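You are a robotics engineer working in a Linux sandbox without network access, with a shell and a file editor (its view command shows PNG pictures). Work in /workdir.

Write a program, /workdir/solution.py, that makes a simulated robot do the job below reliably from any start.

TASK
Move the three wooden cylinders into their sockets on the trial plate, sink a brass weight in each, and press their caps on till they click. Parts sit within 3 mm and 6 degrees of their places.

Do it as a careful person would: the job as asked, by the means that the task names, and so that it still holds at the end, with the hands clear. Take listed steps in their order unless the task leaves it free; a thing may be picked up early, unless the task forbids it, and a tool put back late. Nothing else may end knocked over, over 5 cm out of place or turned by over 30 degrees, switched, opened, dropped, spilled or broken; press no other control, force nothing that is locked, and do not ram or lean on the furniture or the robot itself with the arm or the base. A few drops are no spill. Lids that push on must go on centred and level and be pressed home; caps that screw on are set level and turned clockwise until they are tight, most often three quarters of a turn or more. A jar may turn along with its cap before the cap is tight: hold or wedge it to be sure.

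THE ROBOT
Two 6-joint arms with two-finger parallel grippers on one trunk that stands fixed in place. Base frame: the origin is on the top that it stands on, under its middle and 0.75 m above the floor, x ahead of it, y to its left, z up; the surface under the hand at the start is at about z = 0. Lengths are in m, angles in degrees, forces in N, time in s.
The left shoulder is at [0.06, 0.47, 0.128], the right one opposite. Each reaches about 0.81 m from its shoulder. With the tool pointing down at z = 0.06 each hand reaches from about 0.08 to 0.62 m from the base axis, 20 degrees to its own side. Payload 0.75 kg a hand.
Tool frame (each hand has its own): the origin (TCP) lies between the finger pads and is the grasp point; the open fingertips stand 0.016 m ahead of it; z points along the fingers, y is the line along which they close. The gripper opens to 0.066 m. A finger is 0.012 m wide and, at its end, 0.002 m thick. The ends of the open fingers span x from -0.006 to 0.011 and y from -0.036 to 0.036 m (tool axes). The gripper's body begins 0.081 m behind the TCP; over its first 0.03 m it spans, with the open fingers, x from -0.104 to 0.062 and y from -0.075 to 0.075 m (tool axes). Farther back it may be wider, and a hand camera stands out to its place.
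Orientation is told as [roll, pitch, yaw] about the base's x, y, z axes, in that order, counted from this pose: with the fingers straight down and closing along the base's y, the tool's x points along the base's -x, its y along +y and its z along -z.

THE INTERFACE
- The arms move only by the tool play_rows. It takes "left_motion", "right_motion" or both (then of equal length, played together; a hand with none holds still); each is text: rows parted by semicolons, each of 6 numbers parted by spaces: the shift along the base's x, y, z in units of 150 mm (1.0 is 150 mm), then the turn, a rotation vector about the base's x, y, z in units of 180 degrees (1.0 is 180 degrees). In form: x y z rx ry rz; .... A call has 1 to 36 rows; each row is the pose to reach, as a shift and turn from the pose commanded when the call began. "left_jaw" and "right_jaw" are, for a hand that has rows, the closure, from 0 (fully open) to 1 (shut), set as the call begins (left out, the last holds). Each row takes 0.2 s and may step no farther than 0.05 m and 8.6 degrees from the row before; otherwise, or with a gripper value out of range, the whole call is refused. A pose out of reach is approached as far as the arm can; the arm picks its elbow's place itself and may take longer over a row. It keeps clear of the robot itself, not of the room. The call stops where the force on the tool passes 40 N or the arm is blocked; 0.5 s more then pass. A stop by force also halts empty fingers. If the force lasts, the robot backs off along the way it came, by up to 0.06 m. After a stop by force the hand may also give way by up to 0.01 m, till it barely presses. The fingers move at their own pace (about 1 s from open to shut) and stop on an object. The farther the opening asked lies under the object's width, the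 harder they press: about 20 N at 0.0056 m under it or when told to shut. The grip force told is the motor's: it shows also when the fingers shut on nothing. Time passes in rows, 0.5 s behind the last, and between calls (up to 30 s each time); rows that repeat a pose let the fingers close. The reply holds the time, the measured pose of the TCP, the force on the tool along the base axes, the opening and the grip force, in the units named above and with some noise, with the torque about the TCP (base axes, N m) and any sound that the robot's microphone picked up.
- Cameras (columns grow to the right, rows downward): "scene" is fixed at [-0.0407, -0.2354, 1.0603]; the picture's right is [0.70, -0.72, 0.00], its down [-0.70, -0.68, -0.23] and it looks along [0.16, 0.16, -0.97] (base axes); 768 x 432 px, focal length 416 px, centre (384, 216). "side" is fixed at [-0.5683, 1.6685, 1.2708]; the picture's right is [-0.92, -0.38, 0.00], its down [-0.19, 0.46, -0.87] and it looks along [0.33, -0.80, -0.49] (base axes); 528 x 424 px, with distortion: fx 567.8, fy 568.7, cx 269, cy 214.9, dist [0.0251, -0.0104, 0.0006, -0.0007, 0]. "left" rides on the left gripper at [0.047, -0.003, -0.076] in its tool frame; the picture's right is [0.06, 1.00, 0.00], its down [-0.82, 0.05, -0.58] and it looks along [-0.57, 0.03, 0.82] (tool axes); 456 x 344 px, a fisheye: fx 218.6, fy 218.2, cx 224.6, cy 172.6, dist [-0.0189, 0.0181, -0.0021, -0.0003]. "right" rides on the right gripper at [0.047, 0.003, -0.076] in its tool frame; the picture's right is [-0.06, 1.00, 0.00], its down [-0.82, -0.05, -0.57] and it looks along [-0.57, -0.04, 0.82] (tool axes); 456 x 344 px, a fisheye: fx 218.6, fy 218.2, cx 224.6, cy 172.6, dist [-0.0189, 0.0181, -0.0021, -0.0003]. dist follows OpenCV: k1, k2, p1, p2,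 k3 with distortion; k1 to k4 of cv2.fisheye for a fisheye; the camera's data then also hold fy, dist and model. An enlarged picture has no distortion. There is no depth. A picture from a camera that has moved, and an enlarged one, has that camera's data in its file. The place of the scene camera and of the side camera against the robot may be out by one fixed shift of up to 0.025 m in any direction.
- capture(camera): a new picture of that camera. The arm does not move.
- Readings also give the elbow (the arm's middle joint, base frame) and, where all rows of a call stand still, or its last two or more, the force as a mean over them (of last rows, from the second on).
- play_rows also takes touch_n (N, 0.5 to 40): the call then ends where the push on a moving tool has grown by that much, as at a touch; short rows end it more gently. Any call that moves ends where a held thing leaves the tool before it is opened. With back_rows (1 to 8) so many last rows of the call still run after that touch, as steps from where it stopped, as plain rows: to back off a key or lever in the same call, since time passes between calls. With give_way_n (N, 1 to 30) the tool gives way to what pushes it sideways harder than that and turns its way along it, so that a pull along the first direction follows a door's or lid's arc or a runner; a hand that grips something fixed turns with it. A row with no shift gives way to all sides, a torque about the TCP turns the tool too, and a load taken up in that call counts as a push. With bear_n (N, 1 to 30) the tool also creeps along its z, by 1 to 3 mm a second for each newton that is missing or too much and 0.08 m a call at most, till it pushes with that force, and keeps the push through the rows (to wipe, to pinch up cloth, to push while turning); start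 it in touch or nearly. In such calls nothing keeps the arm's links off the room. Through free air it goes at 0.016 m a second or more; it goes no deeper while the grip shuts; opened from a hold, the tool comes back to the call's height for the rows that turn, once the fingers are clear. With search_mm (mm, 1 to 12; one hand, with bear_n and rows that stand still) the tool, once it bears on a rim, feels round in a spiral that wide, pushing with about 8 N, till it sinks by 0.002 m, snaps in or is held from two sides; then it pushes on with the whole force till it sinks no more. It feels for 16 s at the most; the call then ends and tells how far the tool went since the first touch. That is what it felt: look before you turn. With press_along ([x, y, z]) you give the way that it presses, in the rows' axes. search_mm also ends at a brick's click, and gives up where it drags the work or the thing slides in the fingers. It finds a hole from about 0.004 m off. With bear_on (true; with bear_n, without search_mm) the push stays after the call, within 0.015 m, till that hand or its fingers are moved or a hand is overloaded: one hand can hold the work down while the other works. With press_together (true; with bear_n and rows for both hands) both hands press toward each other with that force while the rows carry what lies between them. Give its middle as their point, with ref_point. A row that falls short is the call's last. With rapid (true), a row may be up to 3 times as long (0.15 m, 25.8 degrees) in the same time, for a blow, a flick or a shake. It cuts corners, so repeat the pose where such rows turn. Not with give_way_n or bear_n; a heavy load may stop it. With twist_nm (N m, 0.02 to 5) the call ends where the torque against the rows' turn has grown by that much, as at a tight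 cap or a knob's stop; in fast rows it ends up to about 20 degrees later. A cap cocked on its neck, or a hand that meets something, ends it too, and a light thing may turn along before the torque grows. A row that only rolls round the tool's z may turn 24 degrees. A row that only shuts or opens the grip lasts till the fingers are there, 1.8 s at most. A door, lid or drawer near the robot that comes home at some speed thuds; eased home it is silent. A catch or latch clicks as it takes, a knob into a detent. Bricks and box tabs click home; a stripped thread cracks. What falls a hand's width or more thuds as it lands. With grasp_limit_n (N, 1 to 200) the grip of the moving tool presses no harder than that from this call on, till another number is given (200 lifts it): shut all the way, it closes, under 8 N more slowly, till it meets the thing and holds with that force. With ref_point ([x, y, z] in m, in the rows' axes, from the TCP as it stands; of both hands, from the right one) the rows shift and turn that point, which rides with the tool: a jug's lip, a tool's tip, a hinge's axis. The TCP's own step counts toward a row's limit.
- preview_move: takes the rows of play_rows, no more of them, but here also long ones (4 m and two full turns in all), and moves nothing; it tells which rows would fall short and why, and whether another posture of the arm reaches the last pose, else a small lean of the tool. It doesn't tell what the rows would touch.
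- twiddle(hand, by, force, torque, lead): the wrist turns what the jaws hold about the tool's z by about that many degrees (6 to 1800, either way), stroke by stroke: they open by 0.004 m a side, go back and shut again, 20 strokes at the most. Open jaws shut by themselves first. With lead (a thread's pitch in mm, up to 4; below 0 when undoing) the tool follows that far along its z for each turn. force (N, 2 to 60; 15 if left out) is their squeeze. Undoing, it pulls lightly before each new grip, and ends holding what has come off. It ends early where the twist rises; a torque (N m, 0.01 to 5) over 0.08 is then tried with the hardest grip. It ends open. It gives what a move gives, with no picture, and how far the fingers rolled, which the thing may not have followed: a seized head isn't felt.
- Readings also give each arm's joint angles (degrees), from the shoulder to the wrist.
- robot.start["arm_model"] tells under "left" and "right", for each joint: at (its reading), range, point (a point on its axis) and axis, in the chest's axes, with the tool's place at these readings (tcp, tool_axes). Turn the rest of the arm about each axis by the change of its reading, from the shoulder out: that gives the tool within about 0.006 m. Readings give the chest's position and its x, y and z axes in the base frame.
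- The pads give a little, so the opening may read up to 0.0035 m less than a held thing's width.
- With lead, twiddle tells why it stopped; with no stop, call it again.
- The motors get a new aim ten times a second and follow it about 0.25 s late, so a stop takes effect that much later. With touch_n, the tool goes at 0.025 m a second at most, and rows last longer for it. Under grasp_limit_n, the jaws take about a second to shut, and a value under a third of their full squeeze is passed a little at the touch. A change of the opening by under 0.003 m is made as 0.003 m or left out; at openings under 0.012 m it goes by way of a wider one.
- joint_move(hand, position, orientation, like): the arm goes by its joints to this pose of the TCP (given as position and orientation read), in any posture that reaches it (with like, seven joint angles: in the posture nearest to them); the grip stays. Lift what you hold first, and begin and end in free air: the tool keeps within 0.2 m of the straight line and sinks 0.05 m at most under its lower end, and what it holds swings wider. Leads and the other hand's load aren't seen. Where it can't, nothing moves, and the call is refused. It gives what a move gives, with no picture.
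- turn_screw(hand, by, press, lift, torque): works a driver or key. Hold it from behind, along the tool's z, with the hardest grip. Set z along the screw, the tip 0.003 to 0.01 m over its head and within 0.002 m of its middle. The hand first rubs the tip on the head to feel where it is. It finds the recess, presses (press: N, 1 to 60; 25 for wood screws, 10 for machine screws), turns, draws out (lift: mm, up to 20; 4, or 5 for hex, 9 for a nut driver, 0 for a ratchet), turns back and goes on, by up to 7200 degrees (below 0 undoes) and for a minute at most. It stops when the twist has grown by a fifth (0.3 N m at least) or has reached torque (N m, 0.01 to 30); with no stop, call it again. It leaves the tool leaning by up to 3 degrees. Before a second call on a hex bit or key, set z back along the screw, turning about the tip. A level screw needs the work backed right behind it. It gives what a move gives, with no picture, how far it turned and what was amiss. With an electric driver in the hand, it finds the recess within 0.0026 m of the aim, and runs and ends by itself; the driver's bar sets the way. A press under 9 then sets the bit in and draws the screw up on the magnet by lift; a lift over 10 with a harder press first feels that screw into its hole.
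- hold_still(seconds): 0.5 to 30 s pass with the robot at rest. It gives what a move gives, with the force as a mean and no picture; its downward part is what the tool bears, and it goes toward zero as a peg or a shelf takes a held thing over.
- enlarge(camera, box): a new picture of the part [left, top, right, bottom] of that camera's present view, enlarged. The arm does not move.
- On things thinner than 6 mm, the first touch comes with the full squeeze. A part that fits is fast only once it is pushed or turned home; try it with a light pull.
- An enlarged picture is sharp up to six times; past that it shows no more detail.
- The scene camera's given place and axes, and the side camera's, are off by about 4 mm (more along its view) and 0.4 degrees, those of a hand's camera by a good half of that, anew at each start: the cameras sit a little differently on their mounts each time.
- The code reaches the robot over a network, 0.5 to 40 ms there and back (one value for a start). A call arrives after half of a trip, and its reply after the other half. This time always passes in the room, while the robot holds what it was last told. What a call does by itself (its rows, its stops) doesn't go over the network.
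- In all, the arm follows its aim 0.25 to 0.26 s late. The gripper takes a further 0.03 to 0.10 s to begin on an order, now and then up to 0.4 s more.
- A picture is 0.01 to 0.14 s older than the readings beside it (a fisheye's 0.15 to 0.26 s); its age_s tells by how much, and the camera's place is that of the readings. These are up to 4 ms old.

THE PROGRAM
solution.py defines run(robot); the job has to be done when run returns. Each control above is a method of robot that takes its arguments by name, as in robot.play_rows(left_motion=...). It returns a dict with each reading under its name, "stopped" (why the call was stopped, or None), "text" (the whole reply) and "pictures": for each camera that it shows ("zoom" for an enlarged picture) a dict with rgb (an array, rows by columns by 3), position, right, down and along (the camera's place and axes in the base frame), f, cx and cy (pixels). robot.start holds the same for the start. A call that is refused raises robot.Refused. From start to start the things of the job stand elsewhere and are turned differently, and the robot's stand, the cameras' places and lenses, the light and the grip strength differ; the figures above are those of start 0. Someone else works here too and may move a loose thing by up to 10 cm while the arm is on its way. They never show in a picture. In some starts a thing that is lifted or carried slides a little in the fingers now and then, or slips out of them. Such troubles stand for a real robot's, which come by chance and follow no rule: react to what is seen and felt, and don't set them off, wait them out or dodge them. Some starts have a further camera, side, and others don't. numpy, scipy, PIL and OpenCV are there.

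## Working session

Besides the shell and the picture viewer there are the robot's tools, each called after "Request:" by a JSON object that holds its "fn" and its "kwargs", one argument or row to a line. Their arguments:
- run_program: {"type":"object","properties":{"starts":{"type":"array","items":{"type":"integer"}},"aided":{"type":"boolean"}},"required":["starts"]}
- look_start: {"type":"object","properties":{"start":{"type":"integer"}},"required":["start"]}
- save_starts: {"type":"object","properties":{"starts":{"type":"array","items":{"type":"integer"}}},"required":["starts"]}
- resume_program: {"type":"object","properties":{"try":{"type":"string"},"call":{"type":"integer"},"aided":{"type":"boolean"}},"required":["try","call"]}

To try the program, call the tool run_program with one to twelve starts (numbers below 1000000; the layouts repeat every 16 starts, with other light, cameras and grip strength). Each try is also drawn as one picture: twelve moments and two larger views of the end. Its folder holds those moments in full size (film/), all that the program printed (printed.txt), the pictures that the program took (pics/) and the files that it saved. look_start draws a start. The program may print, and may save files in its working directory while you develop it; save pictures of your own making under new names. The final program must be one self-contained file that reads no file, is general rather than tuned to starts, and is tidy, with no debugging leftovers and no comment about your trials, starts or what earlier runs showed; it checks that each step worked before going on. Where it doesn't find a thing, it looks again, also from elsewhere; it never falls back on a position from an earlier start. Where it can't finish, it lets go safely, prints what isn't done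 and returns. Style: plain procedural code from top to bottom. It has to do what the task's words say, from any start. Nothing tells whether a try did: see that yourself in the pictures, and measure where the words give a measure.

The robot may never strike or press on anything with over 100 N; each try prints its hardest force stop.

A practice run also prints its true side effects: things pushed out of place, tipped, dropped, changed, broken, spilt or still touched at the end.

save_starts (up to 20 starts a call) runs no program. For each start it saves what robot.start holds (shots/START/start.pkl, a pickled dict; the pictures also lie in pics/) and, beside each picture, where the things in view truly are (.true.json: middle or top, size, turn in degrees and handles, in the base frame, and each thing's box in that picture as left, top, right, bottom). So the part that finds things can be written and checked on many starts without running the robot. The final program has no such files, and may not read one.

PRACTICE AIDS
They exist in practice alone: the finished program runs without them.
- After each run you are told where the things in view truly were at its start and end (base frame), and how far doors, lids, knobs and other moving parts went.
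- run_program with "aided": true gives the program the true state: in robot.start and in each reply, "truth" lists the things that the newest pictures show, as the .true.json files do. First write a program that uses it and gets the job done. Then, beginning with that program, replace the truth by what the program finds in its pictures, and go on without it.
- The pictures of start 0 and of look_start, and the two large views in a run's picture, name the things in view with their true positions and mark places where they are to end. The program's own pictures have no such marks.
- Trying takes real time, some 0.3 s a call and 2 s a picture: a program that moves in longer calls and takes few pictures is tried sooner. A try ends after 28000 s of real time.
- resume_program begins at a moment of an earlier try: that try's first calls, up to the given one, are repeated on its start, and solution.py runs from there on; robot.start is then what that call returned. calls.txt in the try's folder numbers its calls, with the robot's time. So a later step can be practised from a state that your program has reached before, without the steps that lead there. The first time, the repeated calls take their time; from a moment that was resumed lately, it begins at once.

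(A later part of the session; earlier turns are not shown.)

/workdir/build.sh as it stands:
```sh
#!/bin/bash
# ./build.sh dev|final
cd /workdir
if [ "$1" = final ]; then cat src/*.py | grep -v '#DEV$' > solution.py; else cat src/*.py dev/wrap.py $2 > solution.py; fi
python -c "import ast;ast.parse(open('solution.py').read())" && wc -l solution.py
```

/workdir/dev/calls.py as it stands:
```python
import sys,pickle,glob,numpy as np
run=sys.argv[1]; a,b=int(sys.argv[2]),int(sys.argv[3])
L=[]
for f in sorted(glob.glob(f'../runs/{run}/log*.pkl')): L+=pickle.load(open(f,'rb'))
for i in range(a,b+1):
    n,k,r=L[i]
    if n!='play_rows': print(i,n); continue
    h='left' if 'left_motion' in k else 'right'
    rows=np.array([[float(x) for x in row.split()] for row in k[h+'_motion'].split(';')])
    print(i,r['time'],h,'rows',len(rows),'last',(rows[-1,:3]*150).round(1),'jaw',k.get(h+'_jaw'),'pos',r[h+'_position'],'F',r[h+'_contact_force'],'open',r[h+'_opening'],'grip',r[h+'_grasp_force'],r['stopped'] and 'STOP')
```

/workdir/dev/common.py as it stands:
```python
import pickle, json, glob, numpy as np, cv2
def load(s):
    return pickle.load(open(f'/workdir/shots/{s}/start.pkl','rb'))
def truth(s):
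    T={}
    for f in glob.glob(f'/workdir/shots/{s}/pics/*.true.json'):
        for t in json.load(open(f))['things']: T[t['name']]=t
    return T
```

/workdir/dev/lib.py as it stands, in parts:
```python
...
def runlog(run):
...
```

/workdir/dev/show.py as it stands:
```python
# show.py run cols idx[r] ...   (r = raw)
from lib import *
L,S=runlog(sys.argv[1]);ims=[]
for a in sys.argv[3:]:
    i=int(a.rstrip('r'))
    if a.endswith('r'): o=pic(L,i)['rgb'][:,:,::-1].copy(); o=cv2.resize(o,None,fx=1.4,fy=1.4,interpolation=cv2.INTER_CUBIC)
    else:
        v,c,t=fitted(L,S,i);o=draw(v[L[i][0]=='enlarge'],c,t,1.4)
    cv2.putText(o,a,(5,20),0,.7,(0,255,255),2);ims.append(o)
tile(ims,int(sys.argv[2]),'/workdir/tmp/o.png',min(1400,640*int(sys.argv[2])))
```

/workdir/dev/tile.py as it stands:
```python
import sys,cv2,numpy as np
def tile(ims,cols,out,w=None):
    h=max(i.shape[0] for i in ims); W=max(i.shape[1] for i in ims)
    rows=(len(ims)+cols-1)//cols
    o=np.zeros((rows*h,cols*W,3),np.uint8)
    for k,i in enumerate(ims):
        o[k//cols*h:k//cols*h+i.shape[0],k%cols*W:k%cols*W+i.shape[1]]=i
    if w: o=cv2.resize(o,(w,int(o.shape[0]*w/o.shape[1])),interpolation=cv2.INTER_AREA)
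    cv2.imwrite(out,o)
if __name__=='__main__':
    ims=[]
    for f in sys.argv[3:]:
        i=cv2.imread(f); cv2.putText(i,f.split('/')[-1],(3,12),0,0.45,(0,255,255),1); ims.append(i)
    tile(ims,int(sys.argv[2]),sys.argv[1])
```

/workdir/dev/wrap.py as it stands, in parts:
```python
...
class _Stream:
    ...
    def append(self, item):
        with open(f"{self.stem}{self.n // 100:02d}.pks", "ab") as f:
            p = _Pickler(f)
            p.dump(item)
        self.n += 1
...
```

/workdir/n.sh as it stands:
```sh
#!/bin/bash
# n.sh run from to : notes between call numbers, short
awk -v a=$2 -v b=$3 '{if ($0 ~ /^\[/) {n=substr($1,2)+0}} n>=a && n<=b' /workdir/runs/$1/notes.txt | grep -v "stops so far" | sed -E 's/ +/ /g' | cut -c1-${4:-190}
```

Request:
{"fn": "run_program", "kwargs": {
  "starts": [111,110],
  "aided": true
}}

```text
start 111: the program ran to its end; ended at 3989 s after 4045 calls; force stops 0; side effects: none; picture: runs/019_start111/film.png
truly, at the start (base frame, m): tall wooden cylinder middle [0.191, -0.326, 0.09], turned -75.0 degrees; large brass weight middle [0.24, 0.026, 0.026], turned 24.0 degrees; medium wooden cylinder middle [0.2, -0.091, 0.075], turned -47.0 degrees; medium brass weight middle [0.227, -0.444, 0.026], turned -161.0 degrees; short wooden cylinder middle [0.169, 0.264, 0.06], turned 102.0 degrees; small brass weight middle [0.28, -0.296, 0.026], turned 148.0 degrees; large cylinder cap middle [0.162, -0.238, 0.016], turned 174.0 degrees; medium cylinder cap middle [0.079, 0.249, 0.016], turned -120.0 degrees; small cylinder cap middle [0.083, -0.259, 0.016], turned -51.0 degrees; notebook middle [0.405, 0.48, 0.007], turned -84.0 degrees; oil can middle [0.445, 0.72, 0.093], turned -75.0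 degrees; sticky notes middle [0.445, -0.52, 0.005], turned -102.0 degrees
truly, at the end (base frame, m): tall wooden cylinder middle [0.116, 0.075, 0.098], turned -119.0 degrees; large brass weight middle [0.116, 0.075, 0.176], turned 10.0 degrees; medium wooden cylinder middle [0.115, -0.021, 0.083], turned -41.0 degrees; short wooden cylinder middle [0.115, -0.114, 0.068], turned 81.0 degrees; small brass weight middle [0.115, -0.113, 0.116], turned -65.0 degrees; large cylinder cap middle [0.189, 0.2, 0.016], turned -61.0 degrees; medium cylinder cap middle [0.115, -0.021, 0.16], turned -117.0 degrees; small cylinder cap middle [0.115, -0.114, 0.13], turned -126.0 degrees; notebook middle [0.405, 0.48, 0.007], turned -84.0 degrees; sticky notes middle [0.445, -0.52, 0.005], turned -102.0 degrees; oil can middle [0.445, 0.72, 0.093], turned -75.0 degrees
Trouble: test drop
Trouble: test drop
Trouble: test drop
Trouble: the large cap is nowhere to be seen
Trouble: the large cap is nowhere to be seen
Trouble: the large cap is nowhere to be seen
Trouble: the large cap is nowhere to be seen
Trouble: the large cap is nowhere to be seen
Trouble: the large cap is nowhere to be seen
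Trouble: the large cap is nowhere to be seen
Trouble: the large cap is nowhere to be seen
Trouble: the large cap is nowhere to be seen
Trouble: the large cap is nowhere to be seen
Trouble: the large cap is nowhere to be seen
Not done: the large cap is not in its place
END real 9028 cpu 2469 MB 494

start 110: the program ran to its end; ended at 921 s after 849 calls; force stops 0; side effects: none; picture: runs/019_start110/film.png
truly, at the start (base frame, m): tall wooden cylinder middle [0.082, -0.287, 0.09], turned -32.0 degrees; large brass weight middle [0.089, 0.168, 0.026], turned 0.0 degrees; medium wooden cylinder middle [0.241, 0.194, 0.075], turned -80.0 degrees; medium brass weight middle [0.248, -0.221, 0.026], turned -42.0 degrees; short wooden cylinder middle [0.119, 0.227, 0.06], turned -45.0 degrees; small brass weight middle [0.427, -0.322, 0.026], turned -145.0 degrees; large cylinder cap middle [0.194, -0.409, 0.016], turned 133.0 degrees; medium cylinder cap middle [0.328, 0.092, 0.016], turned -58.0 degrees; small cylinder cap middle [0.339, -0.092, 0.016], turned 89.0 degrees; leaflet middle [0.493, 0.052, 0.133], turned -88.0 degrees
truly, at the end (base frame, m): tall wooden cylinder middle [0.215, 0.075, 0.098], turned -14.0 degrees; large brass weight middle [0.215, 0.074, 0.176], turned 15.0 degrees; medium wooden cylinder middle [0.215, -0.02, 0.083], turned -93.0 degrees; medium brass weight middle [0.216, -0.019, 0.146], turned -23.0 degrees; short wooden cylinder middle [0.215, -0.114, 0.068], turned -146.0 degrees; small brass weight middle [0.216, -0.114, 0.116], turned -120.0 degrees; large cylinder cap middle [0.215, 0.075, 0.19], turned 85.0 degrees; medium cylinder cap middle [0.215, -0.02, 0.16], turned -116.0 degrees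; small cylinder cap middle [0.215, -0.114, 0.13], turned 102.0 degrees; notebook middle [0.505, 0.48, 0.007], turned -84.0 degrees; sticky notes middle [0.545, -0.52, 0.005], turned -102.0 degrees; oil can middle [0.545, 0.72, 0.093], turned -75.0 degrees
Trouble: test drop
Trouble: test drop
Trouble: test drop
Trouble: the medium cap is not where it was
All three cylinders are in their sockets, weighted and capped.
END real 1761 cpu 138 MB 517
```

```bash
cd /workdir; grep -E "==|TROUBLE|left:|map |plan |END" runs/019_start111/notes.txt | cut -c1-200 | grep -v "left: seated True support .... home True" | head -40
```

```text
[0 0s] plan {('tube', 1): 'tilt', ('weight', 2): 'tilt', ('cap', 0): 'tilt'}
[20 19s] map t0[-8. -1.] t1[-8. -1.] t2[-8. -1.] w1[-8. -2.] w0[-8. -1.] w2[-7. -1.] c2[-9. -2.] c0[-8. -1.] c1[-8. -0.] missing []
[21 19s] == medium cylinder right tilt 10 room 30 from [ 0.192 -0.092  0.075] [-0.  0.  1.] relay None
[34 35s] == DROP ('tube', 1) tilt at [ 0.192 -0.091  0.196]
[36 37s] TROUBLE test drop
[40 41s]   left: seated False support 0.05 home False clicked False
[46 41s] == large cylinder right tilt 20 room 29 from [ 0.183 -0.327  0.09 ] [-0. -0.  1.] relay None
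[104 98s] == small cylinder left tilt 25 room 30 from [0.161 0.263 0.06 ] [-0.  0.  1.] relay None
[166 161s] == medium cylinder right tilt 90 room 3 from [ 0.198 -0.188  0.022] [ 0.3 -0.9 -0. ] relay (array([ 0.37, -0.3 ,  0.  ]), array([0., 0., 1.]))
[201 209s]   left: seated False support 0.92 home False clicked False
[244 236s] == medium cylinder right tilt 5 room 29 from [ 0.364 -0.295  0.075] [0. 0. 1.] relay None
[303 290s] == large weight left tilt 10 room 30 from [0.232 0.025 0.025] [-0.  0.  1.] relay None
[349 335s] == medium weight right tilt -0 room 30 from [ 0.219 -0.446  0.025] [-0.  0.  1.] relay None
[393 380s] == small weight right tilt 10 room 29 from [ 0.273 -0.297  0.026] [0. 0. 1.] relay None
[407 399s] == DROP ('weight', 2) tilt at [ 0.275 -0.296  0.096]
[409 401s] TROUBLE test drop
[413 404s]   left: seated False support 0.27 home False clicked False
[415 404s] == small weight right tilt 60 room 21 from [ 0.295 -0.291  0.009] [-1.  -0.3  0. ] relay (array([ 0.3, -0.3,  0. ]), array([0., 0., 1.]))
[453 451s]   left: seated False support 0.95 home False clicked False
[454 451s] == small weight right tilt 10 room 29 from [ 0.298 -0.3    0.026] [-0. -0.  1.] relay None
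[503 493s] == medium cap left tilt 10 room 30 from [0.071 0.249 0.016] [-0.  0.  1.] relay None
[558 548s] == large cap right tilt 25 room 29 from [ 0.154 -0.239  0.016] [-0.  0.  1.] relay None
[572 570s] == DROP ('cap', 0) tilt at [ 0.153 -0.239  0.083]
[574 573s] TROUBLE test drop
[578 576s]   left: seated False support 0.22 home False clicked False
[742 719s] == small cap right tilt 10 room 29 from [ 0.074 -0.261  0.016] [-0.  0.  1.] relay None
[803 789s] == large cap right tilt 140 room 11 from [ 0.246 -0.163  0.016] [-0. -0. -1.] relay (array([0.22 , 0.214, 0.026]), array([0., 1., 0.]))
[845 850s]   left: seated False support 0.88 home False clicked False
[917 912s] == large cap left tilt 50 room 27 from [0.223 0.243 0.027] [-0. -1.  0.] relay (array([0.18, 0.2 , 0.  ]), array([0., 0., 1.]))
[948 946s]   left: seated False support 0.97 home False clicked False
[1254 1204s] TROUBLE the large cap is nowhere to be seen
[1533 1467s] TROUBLE the large cap is nowhere to be seen
[1812 1736s] TROUBLE the large cap is nowhere to be seen
[2091 2037s] TROUBLE the large cap is nowhere to be seen
[2370 2331s] TROUBLE the large cap is nowhere to be seen
[2649 2597s] TROUBLE the large cap is nowhere to be seen
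[2928 2874s] TROUBLE the large cap is nowhere to be seen
[3207 3132s] TROUBLE the large cap is nowhere to be seen
[3486 3404s] TROUBLE the large cap is nowhere to be seen
[3765 3676s] TROUBLE the large cap is nowhere to be seen
```

```bash
cd /workdir && ./n.sh 019_start111 843 850; ./n.sh 019_start111 905 919 | tail -8;  ./n.sh 019_start111 946 953; grep "spot cap" runs/019_start111/notes.txt | awk '{n=substr($1,2)+0} n>948 && n<1254' | grep -E "\[ ?0\.1[78].* 0\.(19|2)" | cut -c1-150; cd dev; python show.py 019_start111 3 845 846r 948 949r 920 922
```

```text
[845 850s] look [-0.6 -4.5 -0.7] [-1.2 -0. 0.7] c0:0.88/142
[845 850s] left: seated False support 0.88 home False clicked False
[846 850s] spot cap [0.224 0.232] right 0.00 0U:0.67,1.0,0.4
[847 850s] look [0. 0. 0.] [0. 0. 0.] 
[848 850s] spot cap [0.223 0.276] right 0.00 0U:0.55,1.0,0.4
[849 850s] spot cap [-0.101 0.366] right 0.00 0U:0.54,0.5,0.0 0L:0.57,0.6,0.7
[850 850s] spot cap [-0.221 0.441] right 0.00
[910 883s] spot cap [-0.107 0.549] scene 0.00
[911 883s] spot cap [-0.011 -0.597] scene 0.00
[912 883s] spot cap [ 0.295 -0.213] scene 0.00 0L:0.62,0.0,0.0
[914 909s] travel left to [0.253 0.24 0.3 ] room [80. 80. 87.]
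[916 912s] look [-0. 0.6 1.6] [0.1 0.1 0.1] p:0.85/72 t0:0.90/40 w0:0.00/1
[917 912s] spot cap [0.223 0.237] left 0.90 0L:0.89,1.0,1.0 0L:0.90,1.0,1.0
[917 912s] == large cap left tilt 50 room 27 from [0.223 0.243 0.027] [-0. -1. 0.] relay (array([0.18, 0.2 , 0. ]), array([0., 0., 1.]))
[919 916s] travel left to [0.223 0.234 0.096] room [84. 39. 39.]
[948 946s] look [ 1.1 -0.3 -0.4] [-0. -0.1 -0.1] p:0.86/155 t0:0.95/103 t2:0.94/17 w0:1.00/14 c2:1.00/3 c1:1.00/3 t1:0.83/29 c0:0.97/89
[948 946s] left: seated False support 0.97 home False clicked False
[949 946s] spot cap [0.179 0.199] left 0.00 0D:0.78,1.0,0.3 0U:0.58,1.0,0.2 0L:0.57,1.0,0.2
[950 946s] look [ 0.2 -0.1 1.1] [-0.1 -0.1 0.1] p:0.82/164 t0:0.93/103 t2:0.94/17 w0:1.00/14 c2:1.00/4 c1:1.00/5 t1:0.79/29
[951 946s] spot cap [0.181 0.201] left 0.00 0D:0.95,1.0,0.3 0U:0.59,1.0,0.2 0L:0.55,1.0,0.3
[952 946s] spot cap [-0.11 0.036] left 0.00
[953 946s] spot cap [0.265 0.024] left 0.00
[949 946s] spot cap [0.179 0.199] left 0.00 0D:0.78,1.0,0.3 0U:0.58,1.0,0.2 0L:0.57,1.0,0.2
[951 946s] spot cap [0.181 0.201] left 0.00 0D:0.95,1.0,0.3 0U:0.59,1.0,0.2 0L:0.55,1.0,0.3
[957 946s] spot cap [0.184 0.219] left 0.00 0D:0.79,1.0,0.3 0U:0.57,1.0,0.2 0L:0.52,0.7,0.2
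[965 946s] spot cap [0.184 0.198] scene 0.00 0D:1.00,0.9,0.2 0U:0.58,0.6,0.1 0L:0.58,0.8,0.1
[970 946s] spot cap [0.184 0.201] scene 0.00 0D:0.97,0.9,0.2 0L:0.55,0.9,0.1
[977 946s] spot cap [0.184 0.198] scene 0.00 0D:0.98,0.9,0.2 0L:0.55,0.8,0.1
[983 946s] spot cap [0.184 0.201] scene 0.00 0D:0.98,0.9,0.2 0U:0.61,0.6,0.1 0L:0.60,0.8,0.1
[990 946s] spot cap [0.184 0.198] scene 0.00 0D:0.97,0.9,0.2 0U:0.61,0.6,0.1 0L:0.58,0.8,0.1
[996 946s] spot cap [0.184 0.201] scene 0.00 0D:0.98,0.9,0.2
[1004 988s] spot cap [0.181 0.201] scene 0.00 0D:1.00,0.9,0.1 0U:0.68,0.6,0.1 0L:0.56,1.0,0.1 0L:0.69,0.6,0.1
[1010 988s] spot cap [0.184 0.201] scene 0.00 0D:1.00,0.9,0.1
[1020 1004s] spot cap [0.181 0.201] left 0.00 0D:0.98,1.0,0.0
[1026 1004s] spot cap [0.181 0.201] left 0.00 0D:0.99,1.0,0.0
[1035 1004s] spot cap [0.178 0.198] scene 0.00 0D:1.00,0.9,0.1 0L:0.57,0.8,0.1
[1063 1027s] spot cap [0.181 0.201] scene 0.00 0D:1.00,0.9,0.1 0U:0.74,0.6,0.1 0L:0.57,0.9,0.1
[1069 1027s] spot cap [0.178 0.192] scene 0.00 0D:1.00,0.9,0.1 0L:0.51,0.8,0.1 0L:0.51,0.8,0.1
[1080 1053s] spot cap [0.181 0.201] left 0.00 0D:0.97,1.0,0.1
[1086 1053s] spot cap [0.178 0.198] left 0.00 0D:0.97,1.0,0.1
[1124 1082s] spot cap [0.181 0.201] scene 0.00 0D:1.00,0.9,0.1 0U:0.79,0.6,0.1 0L:0.53,0.9,0.1 0L:0.53,0.8,0.1
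[1129 1082s] spot cap [0.184 0.201] scene 0.00 0D:1.00,0.9,0.1 0L:0.54,0.8,0.1
[1140 1114s] spot cap [0.181 0.201] left 0.00 0D:1.00,1.0,0.1
[1148 1114s] spot cap [0.181 0.201] left 0.00 0D:1.00,1.0,0.1
[1154 1114s] spot cap [0.178 0.198] scene 0.00 0D:1.00,0.9,0.1 0L:0.56,0.9,0.1
[1159 1114s] spot cap [0.181 0.201] scene 0.00 0D:1.00,0.9,0.1 0L:0.58,0.9,0.1 0L:0.53,0.8,0.1
[1183 1150s] spot cap [0.181 0.201] scene 0.00 0D:1.00,0.9,0.1 0U:0.71,0.6,0.1 0L:0.51,0.9,0.0 0L:0.51,0.8,0.1
[1189 1150s] spot cap [0.178 0.192] scene 0.00 0D:1.00,0.9,0.1 0L:0.56,0.8,0.1
[1200 1182s] spot cap [0.181 0.201] left 0.00 0D:1.00,1.0,0.2 0U:0.62,1.0,0.1 0L:0.65,1.0,0.1
[1213 1182s] spot cap [0.181 0.201] scene 0.00 0D:1.00,0.9,0.1 0U:0.71,0.6,0.1 0L:0.53,1.0,0.1 0L:0.54,0.8,0.1
[1219 1182s] spot cap [0.184 0.201] scene 0.00 0D:1.00,0.9,0.1 0U:0.53,0.6,0.1 0L:0.51,0.8,0.1
[1243 1204s] spot cap [0.181 0.201] scene 0.00 0D:1.00,0.9,0.1 0U:0.74,0.6,0.1 0L:0.53,1.0,0.1 0L:0.53,0.8,0.1
[1249 1204s] spot cap [0.184 0.201] scene 0.00 0D:1.00,0.9,0.1 0U:0.74,0.6,0.1 0L:0.54,0.8,0.1Traceback (most recent call last):
  File "/workdir/dev/show.py", line 8, in <module>
    v,c,t=fitted(L,S,i);o=draw(v[L[i][0]=='enlarge'],c,t,1.4)
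          ~~~~~~^^^^^^^
  File "/workdir/dev/lib.py", line 59, in fitted
    s=[s for s in S if s[0]=='fitted' and s[1]<=i<s[1]+s[2]][-1]
      ~~~~~~~~~~~~~~~~~~~~~~~~~~~~~~~~~~~~~~~~~~~~~~~~~~~~~~^^^^
IndexError: list index out of range
```

View /workdir/tmp/o.png

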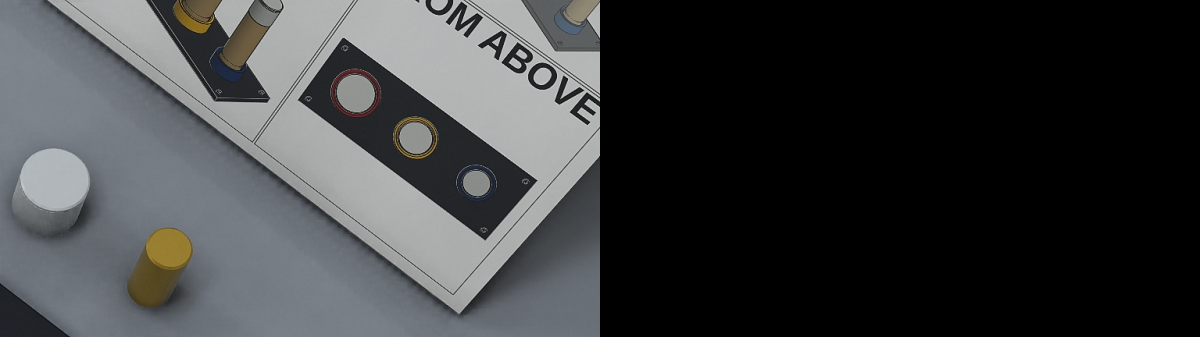

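```bash
cd /workdir/dev; python show.py 019_start111 3 845 846r 917r 948 949r 965r
```

```text
(no output)
```

View /workdir/tmp/o.png

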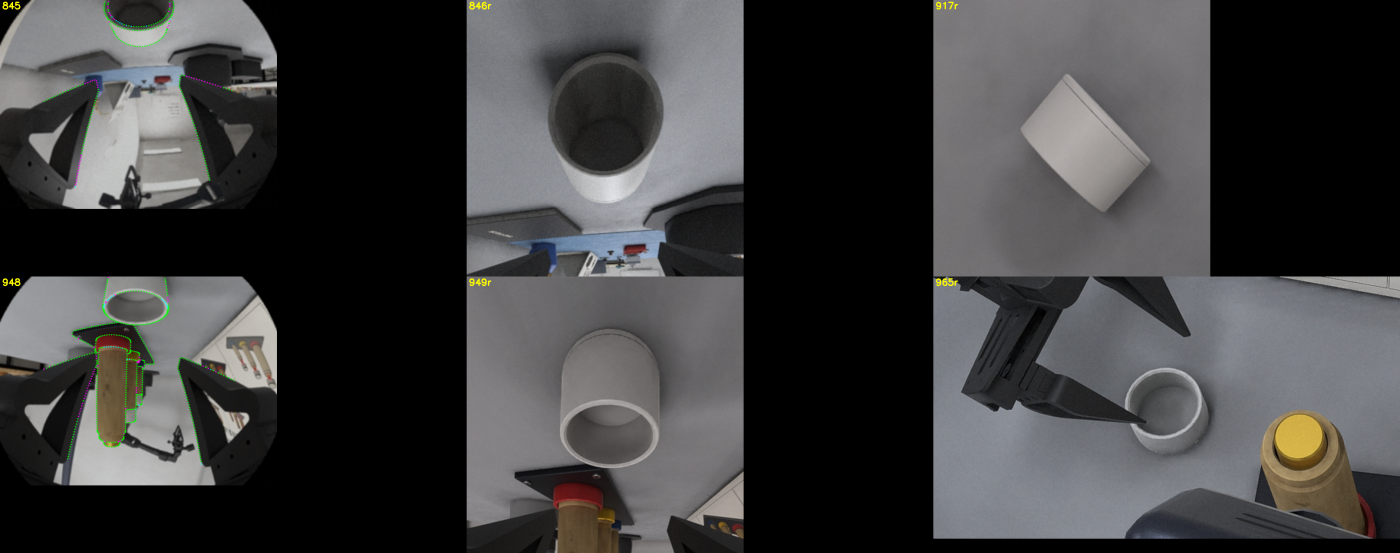

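```bash
cd /workdir/runs/017_start111; ls pics | wc -l; ls pics | head -5; awk '$2>395 && $2<560' calls.txt | awk '{printf "%s:%s%s ", $1, $2, substr($4,1,1)} END{print ""}'; ls pics | grep png | sed -n 100,150p | tr '\n' ' '
```

```text
532
000_left.json
000_left.png
000_right.json
000_right.png
000_scene.json
383:404.9p 384:405.9p 385:407.2p 386:407.9p 387:412.6p 388:418.6p 389:420.0p 390:422.0p 391:422.3c 392:422.5c 393:431.1p 394:434.4p 395:434.7c 396:436.4p 397:437.7p 398:438.1c 399:439.7p 400:440.1c 401:441.5p 402:443.0p 403:444.1p 404:445.2p 405:446.8p 406:447.9p 407:449.4p 408:450.3p 409:452.2p 410:452.6c 411:453.2c 412:455.5p 413:456.4p 414:458.1p 415:458.5c 416:460.1p 417:461.6p 418:462.0c 419:463.7p 420:465.0p 421:466.4p 422:467.4p 423:468.3p 424:470.2p 425:470.7c 426:471.2c 427:474.1p 428:475.0p 429:476.6p 430:477.0c 431:478.6p 432:479.0c 433:480.6p 434:480.9c 435:482.0p 436:483.0p 437:484.5p 438:485.4p 439:487.3p 440:487.7c 441:488.3c 442:496.4p 443:496.8c 444:498.5p 445:499.0c 446:500.8p 447:501.2c 448:502.7p 449:504.2p 450:505.3p 451:506.4p 452:507.5p 453:508.6p 454:509.7p 455:510.8p 456:512.6p 457:543.4p 458:546.0p 459:546.5c 460:547.2c 461:548.5p 462:549.4p 463:552.5p 464:552.9c 465:554.6p 466:555.0c 467:557.0p 468:557.4c 469:558.5p 470:559.4p 
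381_right.png 382_zoom.png 383_scene.png 387_right.png 389_right.png 391_right.png 406_right.png 407_zoom.png 408_scene.png 412_right.png 415_right.png 417_right.png 427_right.png 428_scene.png 431_right.png 434_right.png 436_right.png 447_right.png 448_scene.png 452_right.png 455_right.png 462_right.png 463_scene.png 467_right.png 469_right.png 471_right.png 477_right.png 478_scene.png 480_right.png 482_right.png 484_right.png 497_right.png 498_scene.png 502_right.png 504_right.png 506_right.png 512_right.png 513_scene.png 515_right.png 518_right.png 519_zoom.png 522_right.png 523_zoom.png 535_right.png 536_zoom.png 537_scene.png 542_left.png 546_left.png 547_zoom.png 548_left.png 549_zoom.png 
```

```bash
cd /workdir/runs/017_start111; grep -c capture calls.txt; grep -c enlarge calls.txt;  python - <<'E'
import glob,json,cv2,sys,numpy as np
sys.path.insert(0,'/workdir/dev')
from tile import tile
C=[l.split() for l in open('calls.txt') if 'capture' in l or 'enlarge' in l]
P=[p for p in sorted(glob.glob('pics/*.png')) if not p.startswith('pics/000')]
print(len(C),len(P)); print(open('calls.txt').read()[:300])
ims=[]
for c,p in zip(C,P):
    if 360<float(c[1])<560 and 'right' in p:
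        o=cv2.imread(p); j=json.load(open(p[:-3]+'json')); cv2.putText(o,f"{c[0]} {c[1]}s",(5,25),0,.9,(0,255,255),2); ims.append(o); print(c[:2],p,np.round(j['position'],3),np.round(j['along'],2))
tile(ims,6,'/workdir/tmp/o.png',1600)
E
```

```text
127
135
262 262
1 2.0 s play_rows
2 3.7 s play_rows
3 3.9 s capture
4 4.5 s enlarge
5 4.7 s enlarge
6 5.0 s enlarge
7 5.1 s enlarge
8 5.2 s enlarge
9 5.4 s enlarge
10 5.5 s enlarge
11 6.3 s enlarge
12 6.5 s enlarge
13 6.6 s enlarge
14 10.3 s play_rows
15 10.6 s capture
16 11.2 s capture
17 15.4 s play_rows
18 19.1 
['372', '370.4'] pics/406_right.png [ 0.256 -0.293  0.187] [ 0.41 -0.01 -0.91]
['378', '388.9'] pics/412_right.png [ 0.32  -0.276  0.146] [-0.26 -0.17 -0.95]
['380', '390.8'] pics/415_right.png [ 0.319 -0.274  0.127] [-0.24 -0.16 -0.96]
['382', '392.9'] pics/417_right.png [ 0.315 -0.274  0.102] [-0.23 -0.15 -0.96]
['391', '422.3'] pics/427_right.png [ 0.315 -0.276  0.15 ] [-0.19 -0.19 -0.96]
['395', '434.7'] pics/431_right.png [ 0.311 -0.291  0.144] [-0.08 -0.29 -0.95]
['398', '438.1'] pics/434_right.png [ 0.31  -0.288  0.136] [-0.12 -0.26 -0.96]
['400', '440.1'] pics/436_right.png [ 0.31  -0.286  0.106] [-0.13 -0.26 -0.96]
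['410', '452.6'] pics/447_right.png [ 0.312 -0.287  0.149] [-0.12 -0.24 -0.96]
['415', '458.5'] pics/452_right.png [ 0.302 -0.295  0.148] [-0.04 -0.14 -0.99]
['418', '462.0'] pics/455_right.png [ 0.301 -0.297  0.128] [-0.04 -0.12 -0.99]
['425', '470.7'] pics/462_right.png [ 0.305 -0.294  0.149] [-0.02 -0.08 -1.  ]
['430', '477.0'] pics/467_right.png [ 0.302 -0.295  0.145] [-0.04 -0.11 -0.99]
['432', '479.0'] pics/469_right.png [ 0.302 -0.295  0.124] [-0.05 -0.12 -0.99]
['434', '480.9'] pics/471_right.png [ 0.301 -0.295  0.103] [-0.05 -0.1  -0.99]
['440', '487.7'] pics/477_right.png [ 0.297 -0.296  0.145] [-0.03 -0.13 -0.99]
['443', '496.8'] pics/480_right.png [ 0.3   -0.386  0.089] [-0.02  1.    0.07]
['445', '499.0'] pics/482_right.png [ 0.298 -0.387  0.066] [0.   1.   0.08]
['447', '501.2'] pics/484_right.png [ 0.297 -0.388  0.038] [0.01 0.99 0.11]
['459', '546.5'] pics/497_right.png [ 0.301 -0.387  0.09 ] [0.   0.99 0.12]
['464', '552.9'] pics/502_right.png [ 0.318 -0.357  0.156] [-0.17  0.65 -0.74]
['466', '555.0'] pics/504_right.png [ 0.316 -0.355  0.143] [-0.12  0.67 -0.73]
['468', '557.4'] pics/506_right.png [ 0.316 -0.354  0.11 ] [-0.12  0.67 -0.73]
```

View /workdir/tmp/o.png

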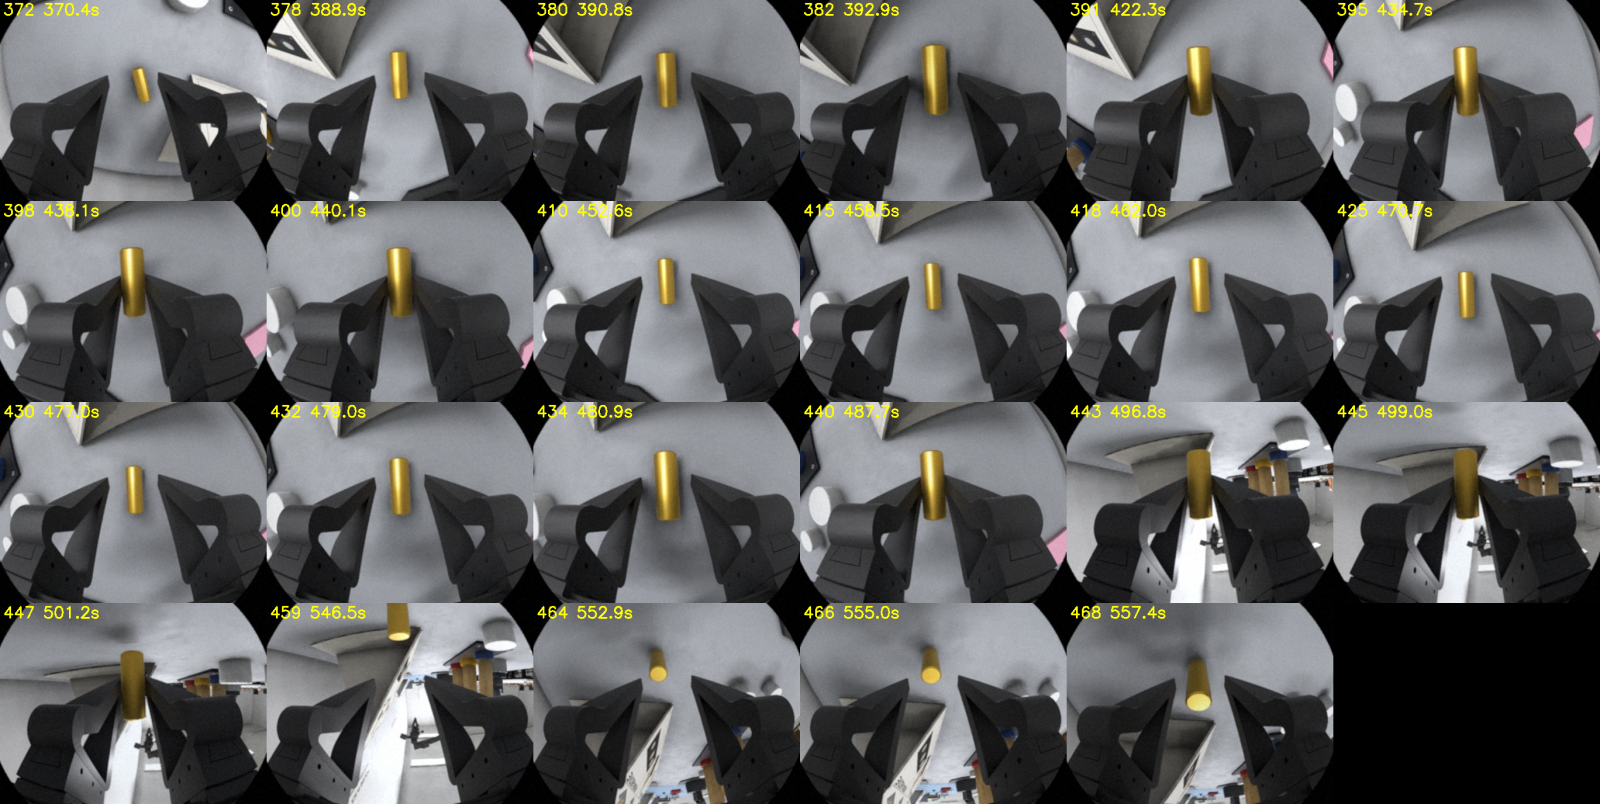

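```bash
cd /workdir; cat > solution.py <<'E'
def run(robot):
    print({k: v for k, v in robot.start.items() if k.startswith("right") or k == "stopped"})
    robot.enlarge(camera="right", box=[130, 60, 330, 210])
    robot.enlarge(camera="scene", box=[420, 160, 560, 260])
E
```

```text
(no output)
```

Request:
{"fn": "resume_program", "kwargs": {
  "try": "017_start111",
  "call": 420,
  "aided": true
}}

```text
start 111: the program ran to its end; ended at 465 s after 2 calls; force stops 0; side effects: none; picture: runs/020_start111/film.png
truly, at the start (base frame, m): tall wooden cylinder middle [0.191, -0.326, 0.09], turned -75.0 degrees; large brass weight middle [0.24, 0.026, 0.026], turned 24.0 degrees; medium wooden cylinder middle [0.2, -0.091, 0.075], turned -47.0 degrees; medium brass weight middle [0.227, -0.444, 0.026], turned -161.0 degrees; short wooden cylinder middle [0.169, 0.264, 0.06], turned 102.0 degrees; small brass weight middle [0.28, -0.296, 0.026], turned 148.0 degrees; large cylinder cap middle [0.162, -0.238, 0.016], turned 174.0 degrees; medium cylinder cap middle [0.079, 0.249, 0.016], turned -120.0 degrees; small cylinder cap middle [0.083, -0.259, 0.016], turned -51.0 degrees; notebook middle [0.405, 0.48, 0.007], turned -84.0 degrees; oil can middle [0.445, 0.72, 0.093], turned -75.0 degrees; sticky notes middle [0.445, -0.52, 0.005], turned -102.0 degrees
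truly, at the end (base frame, m): tall wooden cylinder middle [0.116, 0.075, 0.098], turned -119.0 degrees; large brass weight middle [0.115, 0.075, 0.176], turned 10.0 degrees; medium wooden cylinder middle [0.115, -0.02, 0.083], turned -20.0 degrees; medium brass weight middle [0.115, -0.019, 0.146], turned -63.0 degrees; short wooden cylinder middle [0.115, -0.114, 0.068], turned 108.0 degrees; small brass weight middle [0.306, -0.3, 0.009], turned 150.0 degrees; large cylinder cap middle [0.162, -0.238, 0.016], turned 174.0 degrees; medium cylinder cap middle [0.079, 0.249, 0.016], turned -120.0 degrees; small cylinder cap middle [0.083, -0.259, 0.016], turned -51.0 degrees; sticky notes middle [0.445, -0.52, 0.005], turned -102.0 degrees; leaflet middle [0.39, -0.011, 0.133], turned -94.0 degrees; notebook middle [0.405, 0.48, 0.007], turned -84.0 degrees; oil can middle [0.445, 0.72, 0.093], turned -75.0 degrees
{'stopped': None, 'right_position': [0.2993, -0.3039, 0.0138], 'right_orientation': [2.9, 28.2, -111.1], 'right_contact_force': [-16.9, -15.3, 21.7], 'right_ft_torque': [-0.08, 0.35, 0.32], 'right_opening': 0.0408, 'right_grasp_force': 1.3, 'right_joint angles': [22.7, -4.6, 0.0, 148.4, 53.6, 22.3, 86.6], 'right_elbow': [0.0929, -0.4558, 0.4319], "right joints allow a turn about the tool's z of": [90.0, -260.0]}
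```

```bash
cd /workdir; ./build.sh final; ls runs | tail -2; ls runs/020*/pics | tail -8
```

```text
1729 solution.py
019_start111
020_start111
467_zoom.json
467_zoom.png
468_zoom.json
468_zoom.png
```

```bash
cd /workdir; python - <<'E'
import cv2,sys
sys.path.insert(0,'dev')
from tile import tile
tile([cv2.imread(f'runs/020_start111/pics/{n}_zoom.png') for n in (467,468)],2,'tmp/o.png',1200)
E
cd dev; sed -i 's/^L=\[\]$/from lib import runlog; L,S=runlog(run)/; /^for f in sorted/d' calls.py; python calls.py 019_start111 417 432 | cut -c1-170; ../n.sh 019_start111 415 432
```

```text
417 407.6 right rows 1 last [0. 0. 0.] jaw None pos [0.289, -0.2962, 0.1051] F [-0.2, 0.5, -4.2] open 0.04 grip 0.1 None
418 414.6 right rows 32 last [  7.9   4.  -49.9] jaw None pos [0.2991, -0.2897, 0.0631] F [0.0, 2.2, 4.6] open 0.04 grip 0.0 None
419 capture
420 416.4 right rows 4 last [ -0.6   5.  -24.4] jaw None pos [0.3008, -0.2876, 0.0384] F [1.0, 0.6, 5.1] open 0.04 grip 0.0 None
421 capture
422 418.0 right rows 4 last [ -1.4   1.8 -23.5] jaw None pos [0.2999, -0.2857, 0.0169] F [1.6, -0.7, 5.0] open 0.04 grip 0.0 None
423 capture
424 419.3 right rows 1 last [4.2 0.6 4.7] jaw None pos [0.3011, -0.2855, 0.0173] F [2.8, 1.4, -0.6] open 0.04 grip 0.0 None
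425 420.1 right rows 1 last [ 1.5 -1.2  0.7] jaw None pos [0.3024, -0.2855, 0.0183] F [-1.1, 0.9, 0.0] open 0.04 grip 0.1 None
426 421.0 right rows 1 last [ 0.5 -1.4  0.1] jaw None pos [0.3039, -0.2876, 0.0186] F [0.2, -0.7, -0.3] open 0.04 grip 0.1 None
427 421.7 right rows 1 last [-0.9  0.2 -0.5] jaw None pos [0.3041, -0.2885, 0.0186] F [2.0, -0.2, 1.3] open 0.04 grip 0.0 None
428 422.4 right rows 1 last [-1.1  0.9 -0.5] jaw None pos [0.3024, -0.288, 0.0178] F [0.5, -2.1, 0.7] open 0.04 grip 0.0 None
429 424.1 right rows 2 last [0. 0. 0.] jaw 1.0 pos [0.3023, -0.2879, 0.0178] F [1.3, 0.3, 2.2] open 0.0172 grip 21.8 None
430 424.9 right rows 1 last [0. 0. 0.] jaw None pos [0.3023, -0.2879, 0.0178] F [1.2, 0.1, 2.8] open 0.0172 grip 22.0 None
431 426.6 right rows 6 last [ 8.8 -1.1 55.1] jaw None pos [0.307, -0.2922, 0.0646] F [0.6, -1.7, -7.6] open 0.0172 grip 21.5 None
432 capture
[415 404s] == small weight right tilt 60 room 21 from [ 0.295 -0.291 0.009] [-1. -0.3 0. ] relay (array([ 0.3, -0.3, 0. ]), array([0., 0., 1.]))
[417 408s] travel right to [ 0.287 -0.293 0.062] room [24. 24. 35.]
[419 415s] look [-0.4 3.1 4.7] [ 1.5 -0.2 -1.1] w2:0.97/69 c0:0.00/2
[419 415s] pick off [ 3.4 1.9 -48.9 -0.2 -1.3 -0.1]
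[421 416s] look [-1.7 0.8 -1.1] [0.2 0.1 0.3] w2:0.99/84
[421 416s] pick off [ 1.6 -0. 2.1 -0.1 -1. -0.4]
[423 418s] look [-0.3 0.2 -0.6] [0. 0. 0.1] w2:1.00/100
[423 418s] pick off [ 2.6 -1.7 -0.4 -0.1 -0.9 -0.4]
[430 425s] opening 0.0172 for 0.0178
[432 427s] look [0. 0. 0.] [0. 0. 0.] w2:1.00/86 grip [-4.4 -0.1 9. ] [-62.1 -0.2]
```

View /workdir/tmp/o.png

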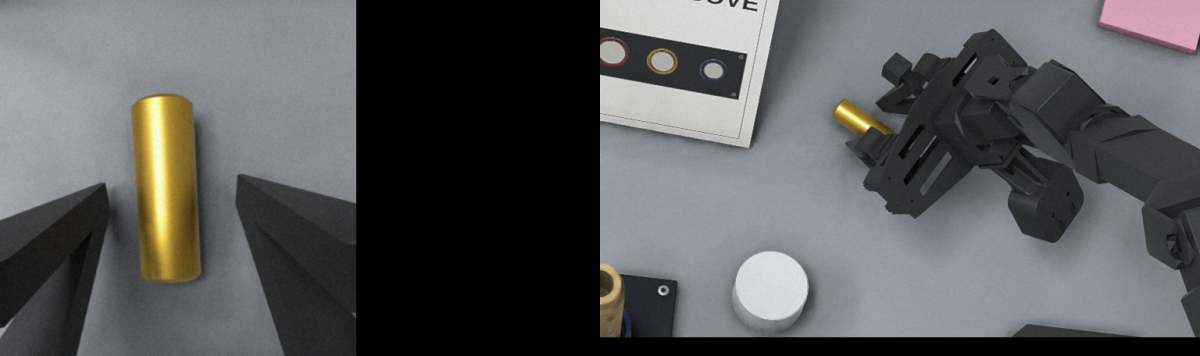

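```bash
cd /workdir/dev; cat > t35.py <<'E'
from lib import *
A=[]
for run in sys.argv[1:]:
    L,S=runlog(run)
    for i,(n,k,r) in enumerate(L[:-1]):
        if n=='play_rows' and L[i+1][0]=='capture':
            h='left' if 'left_motion' in k else 'right'
            A.append(r[h+'_contact_force'])
            if r[h+'_contact_force'][2]>11: print(run,i,r[h+'_contact_force'],r[h+'_position'])
A=np.array(A);print(len(A),np.percentile(A[:,2],[0,1,50,90,99,100]),np.percentile(np.linalg.norm(A,axis=1),[50,90,99,100]))
E
python t35.py $(cd ../runs; ls -d 016_*) 019_start110
```

```text
1222 [-12.1  -9.3  -0.8   3.9   5.1   6.5] [ 5.87 14.76 18.73 20.9 ]
```

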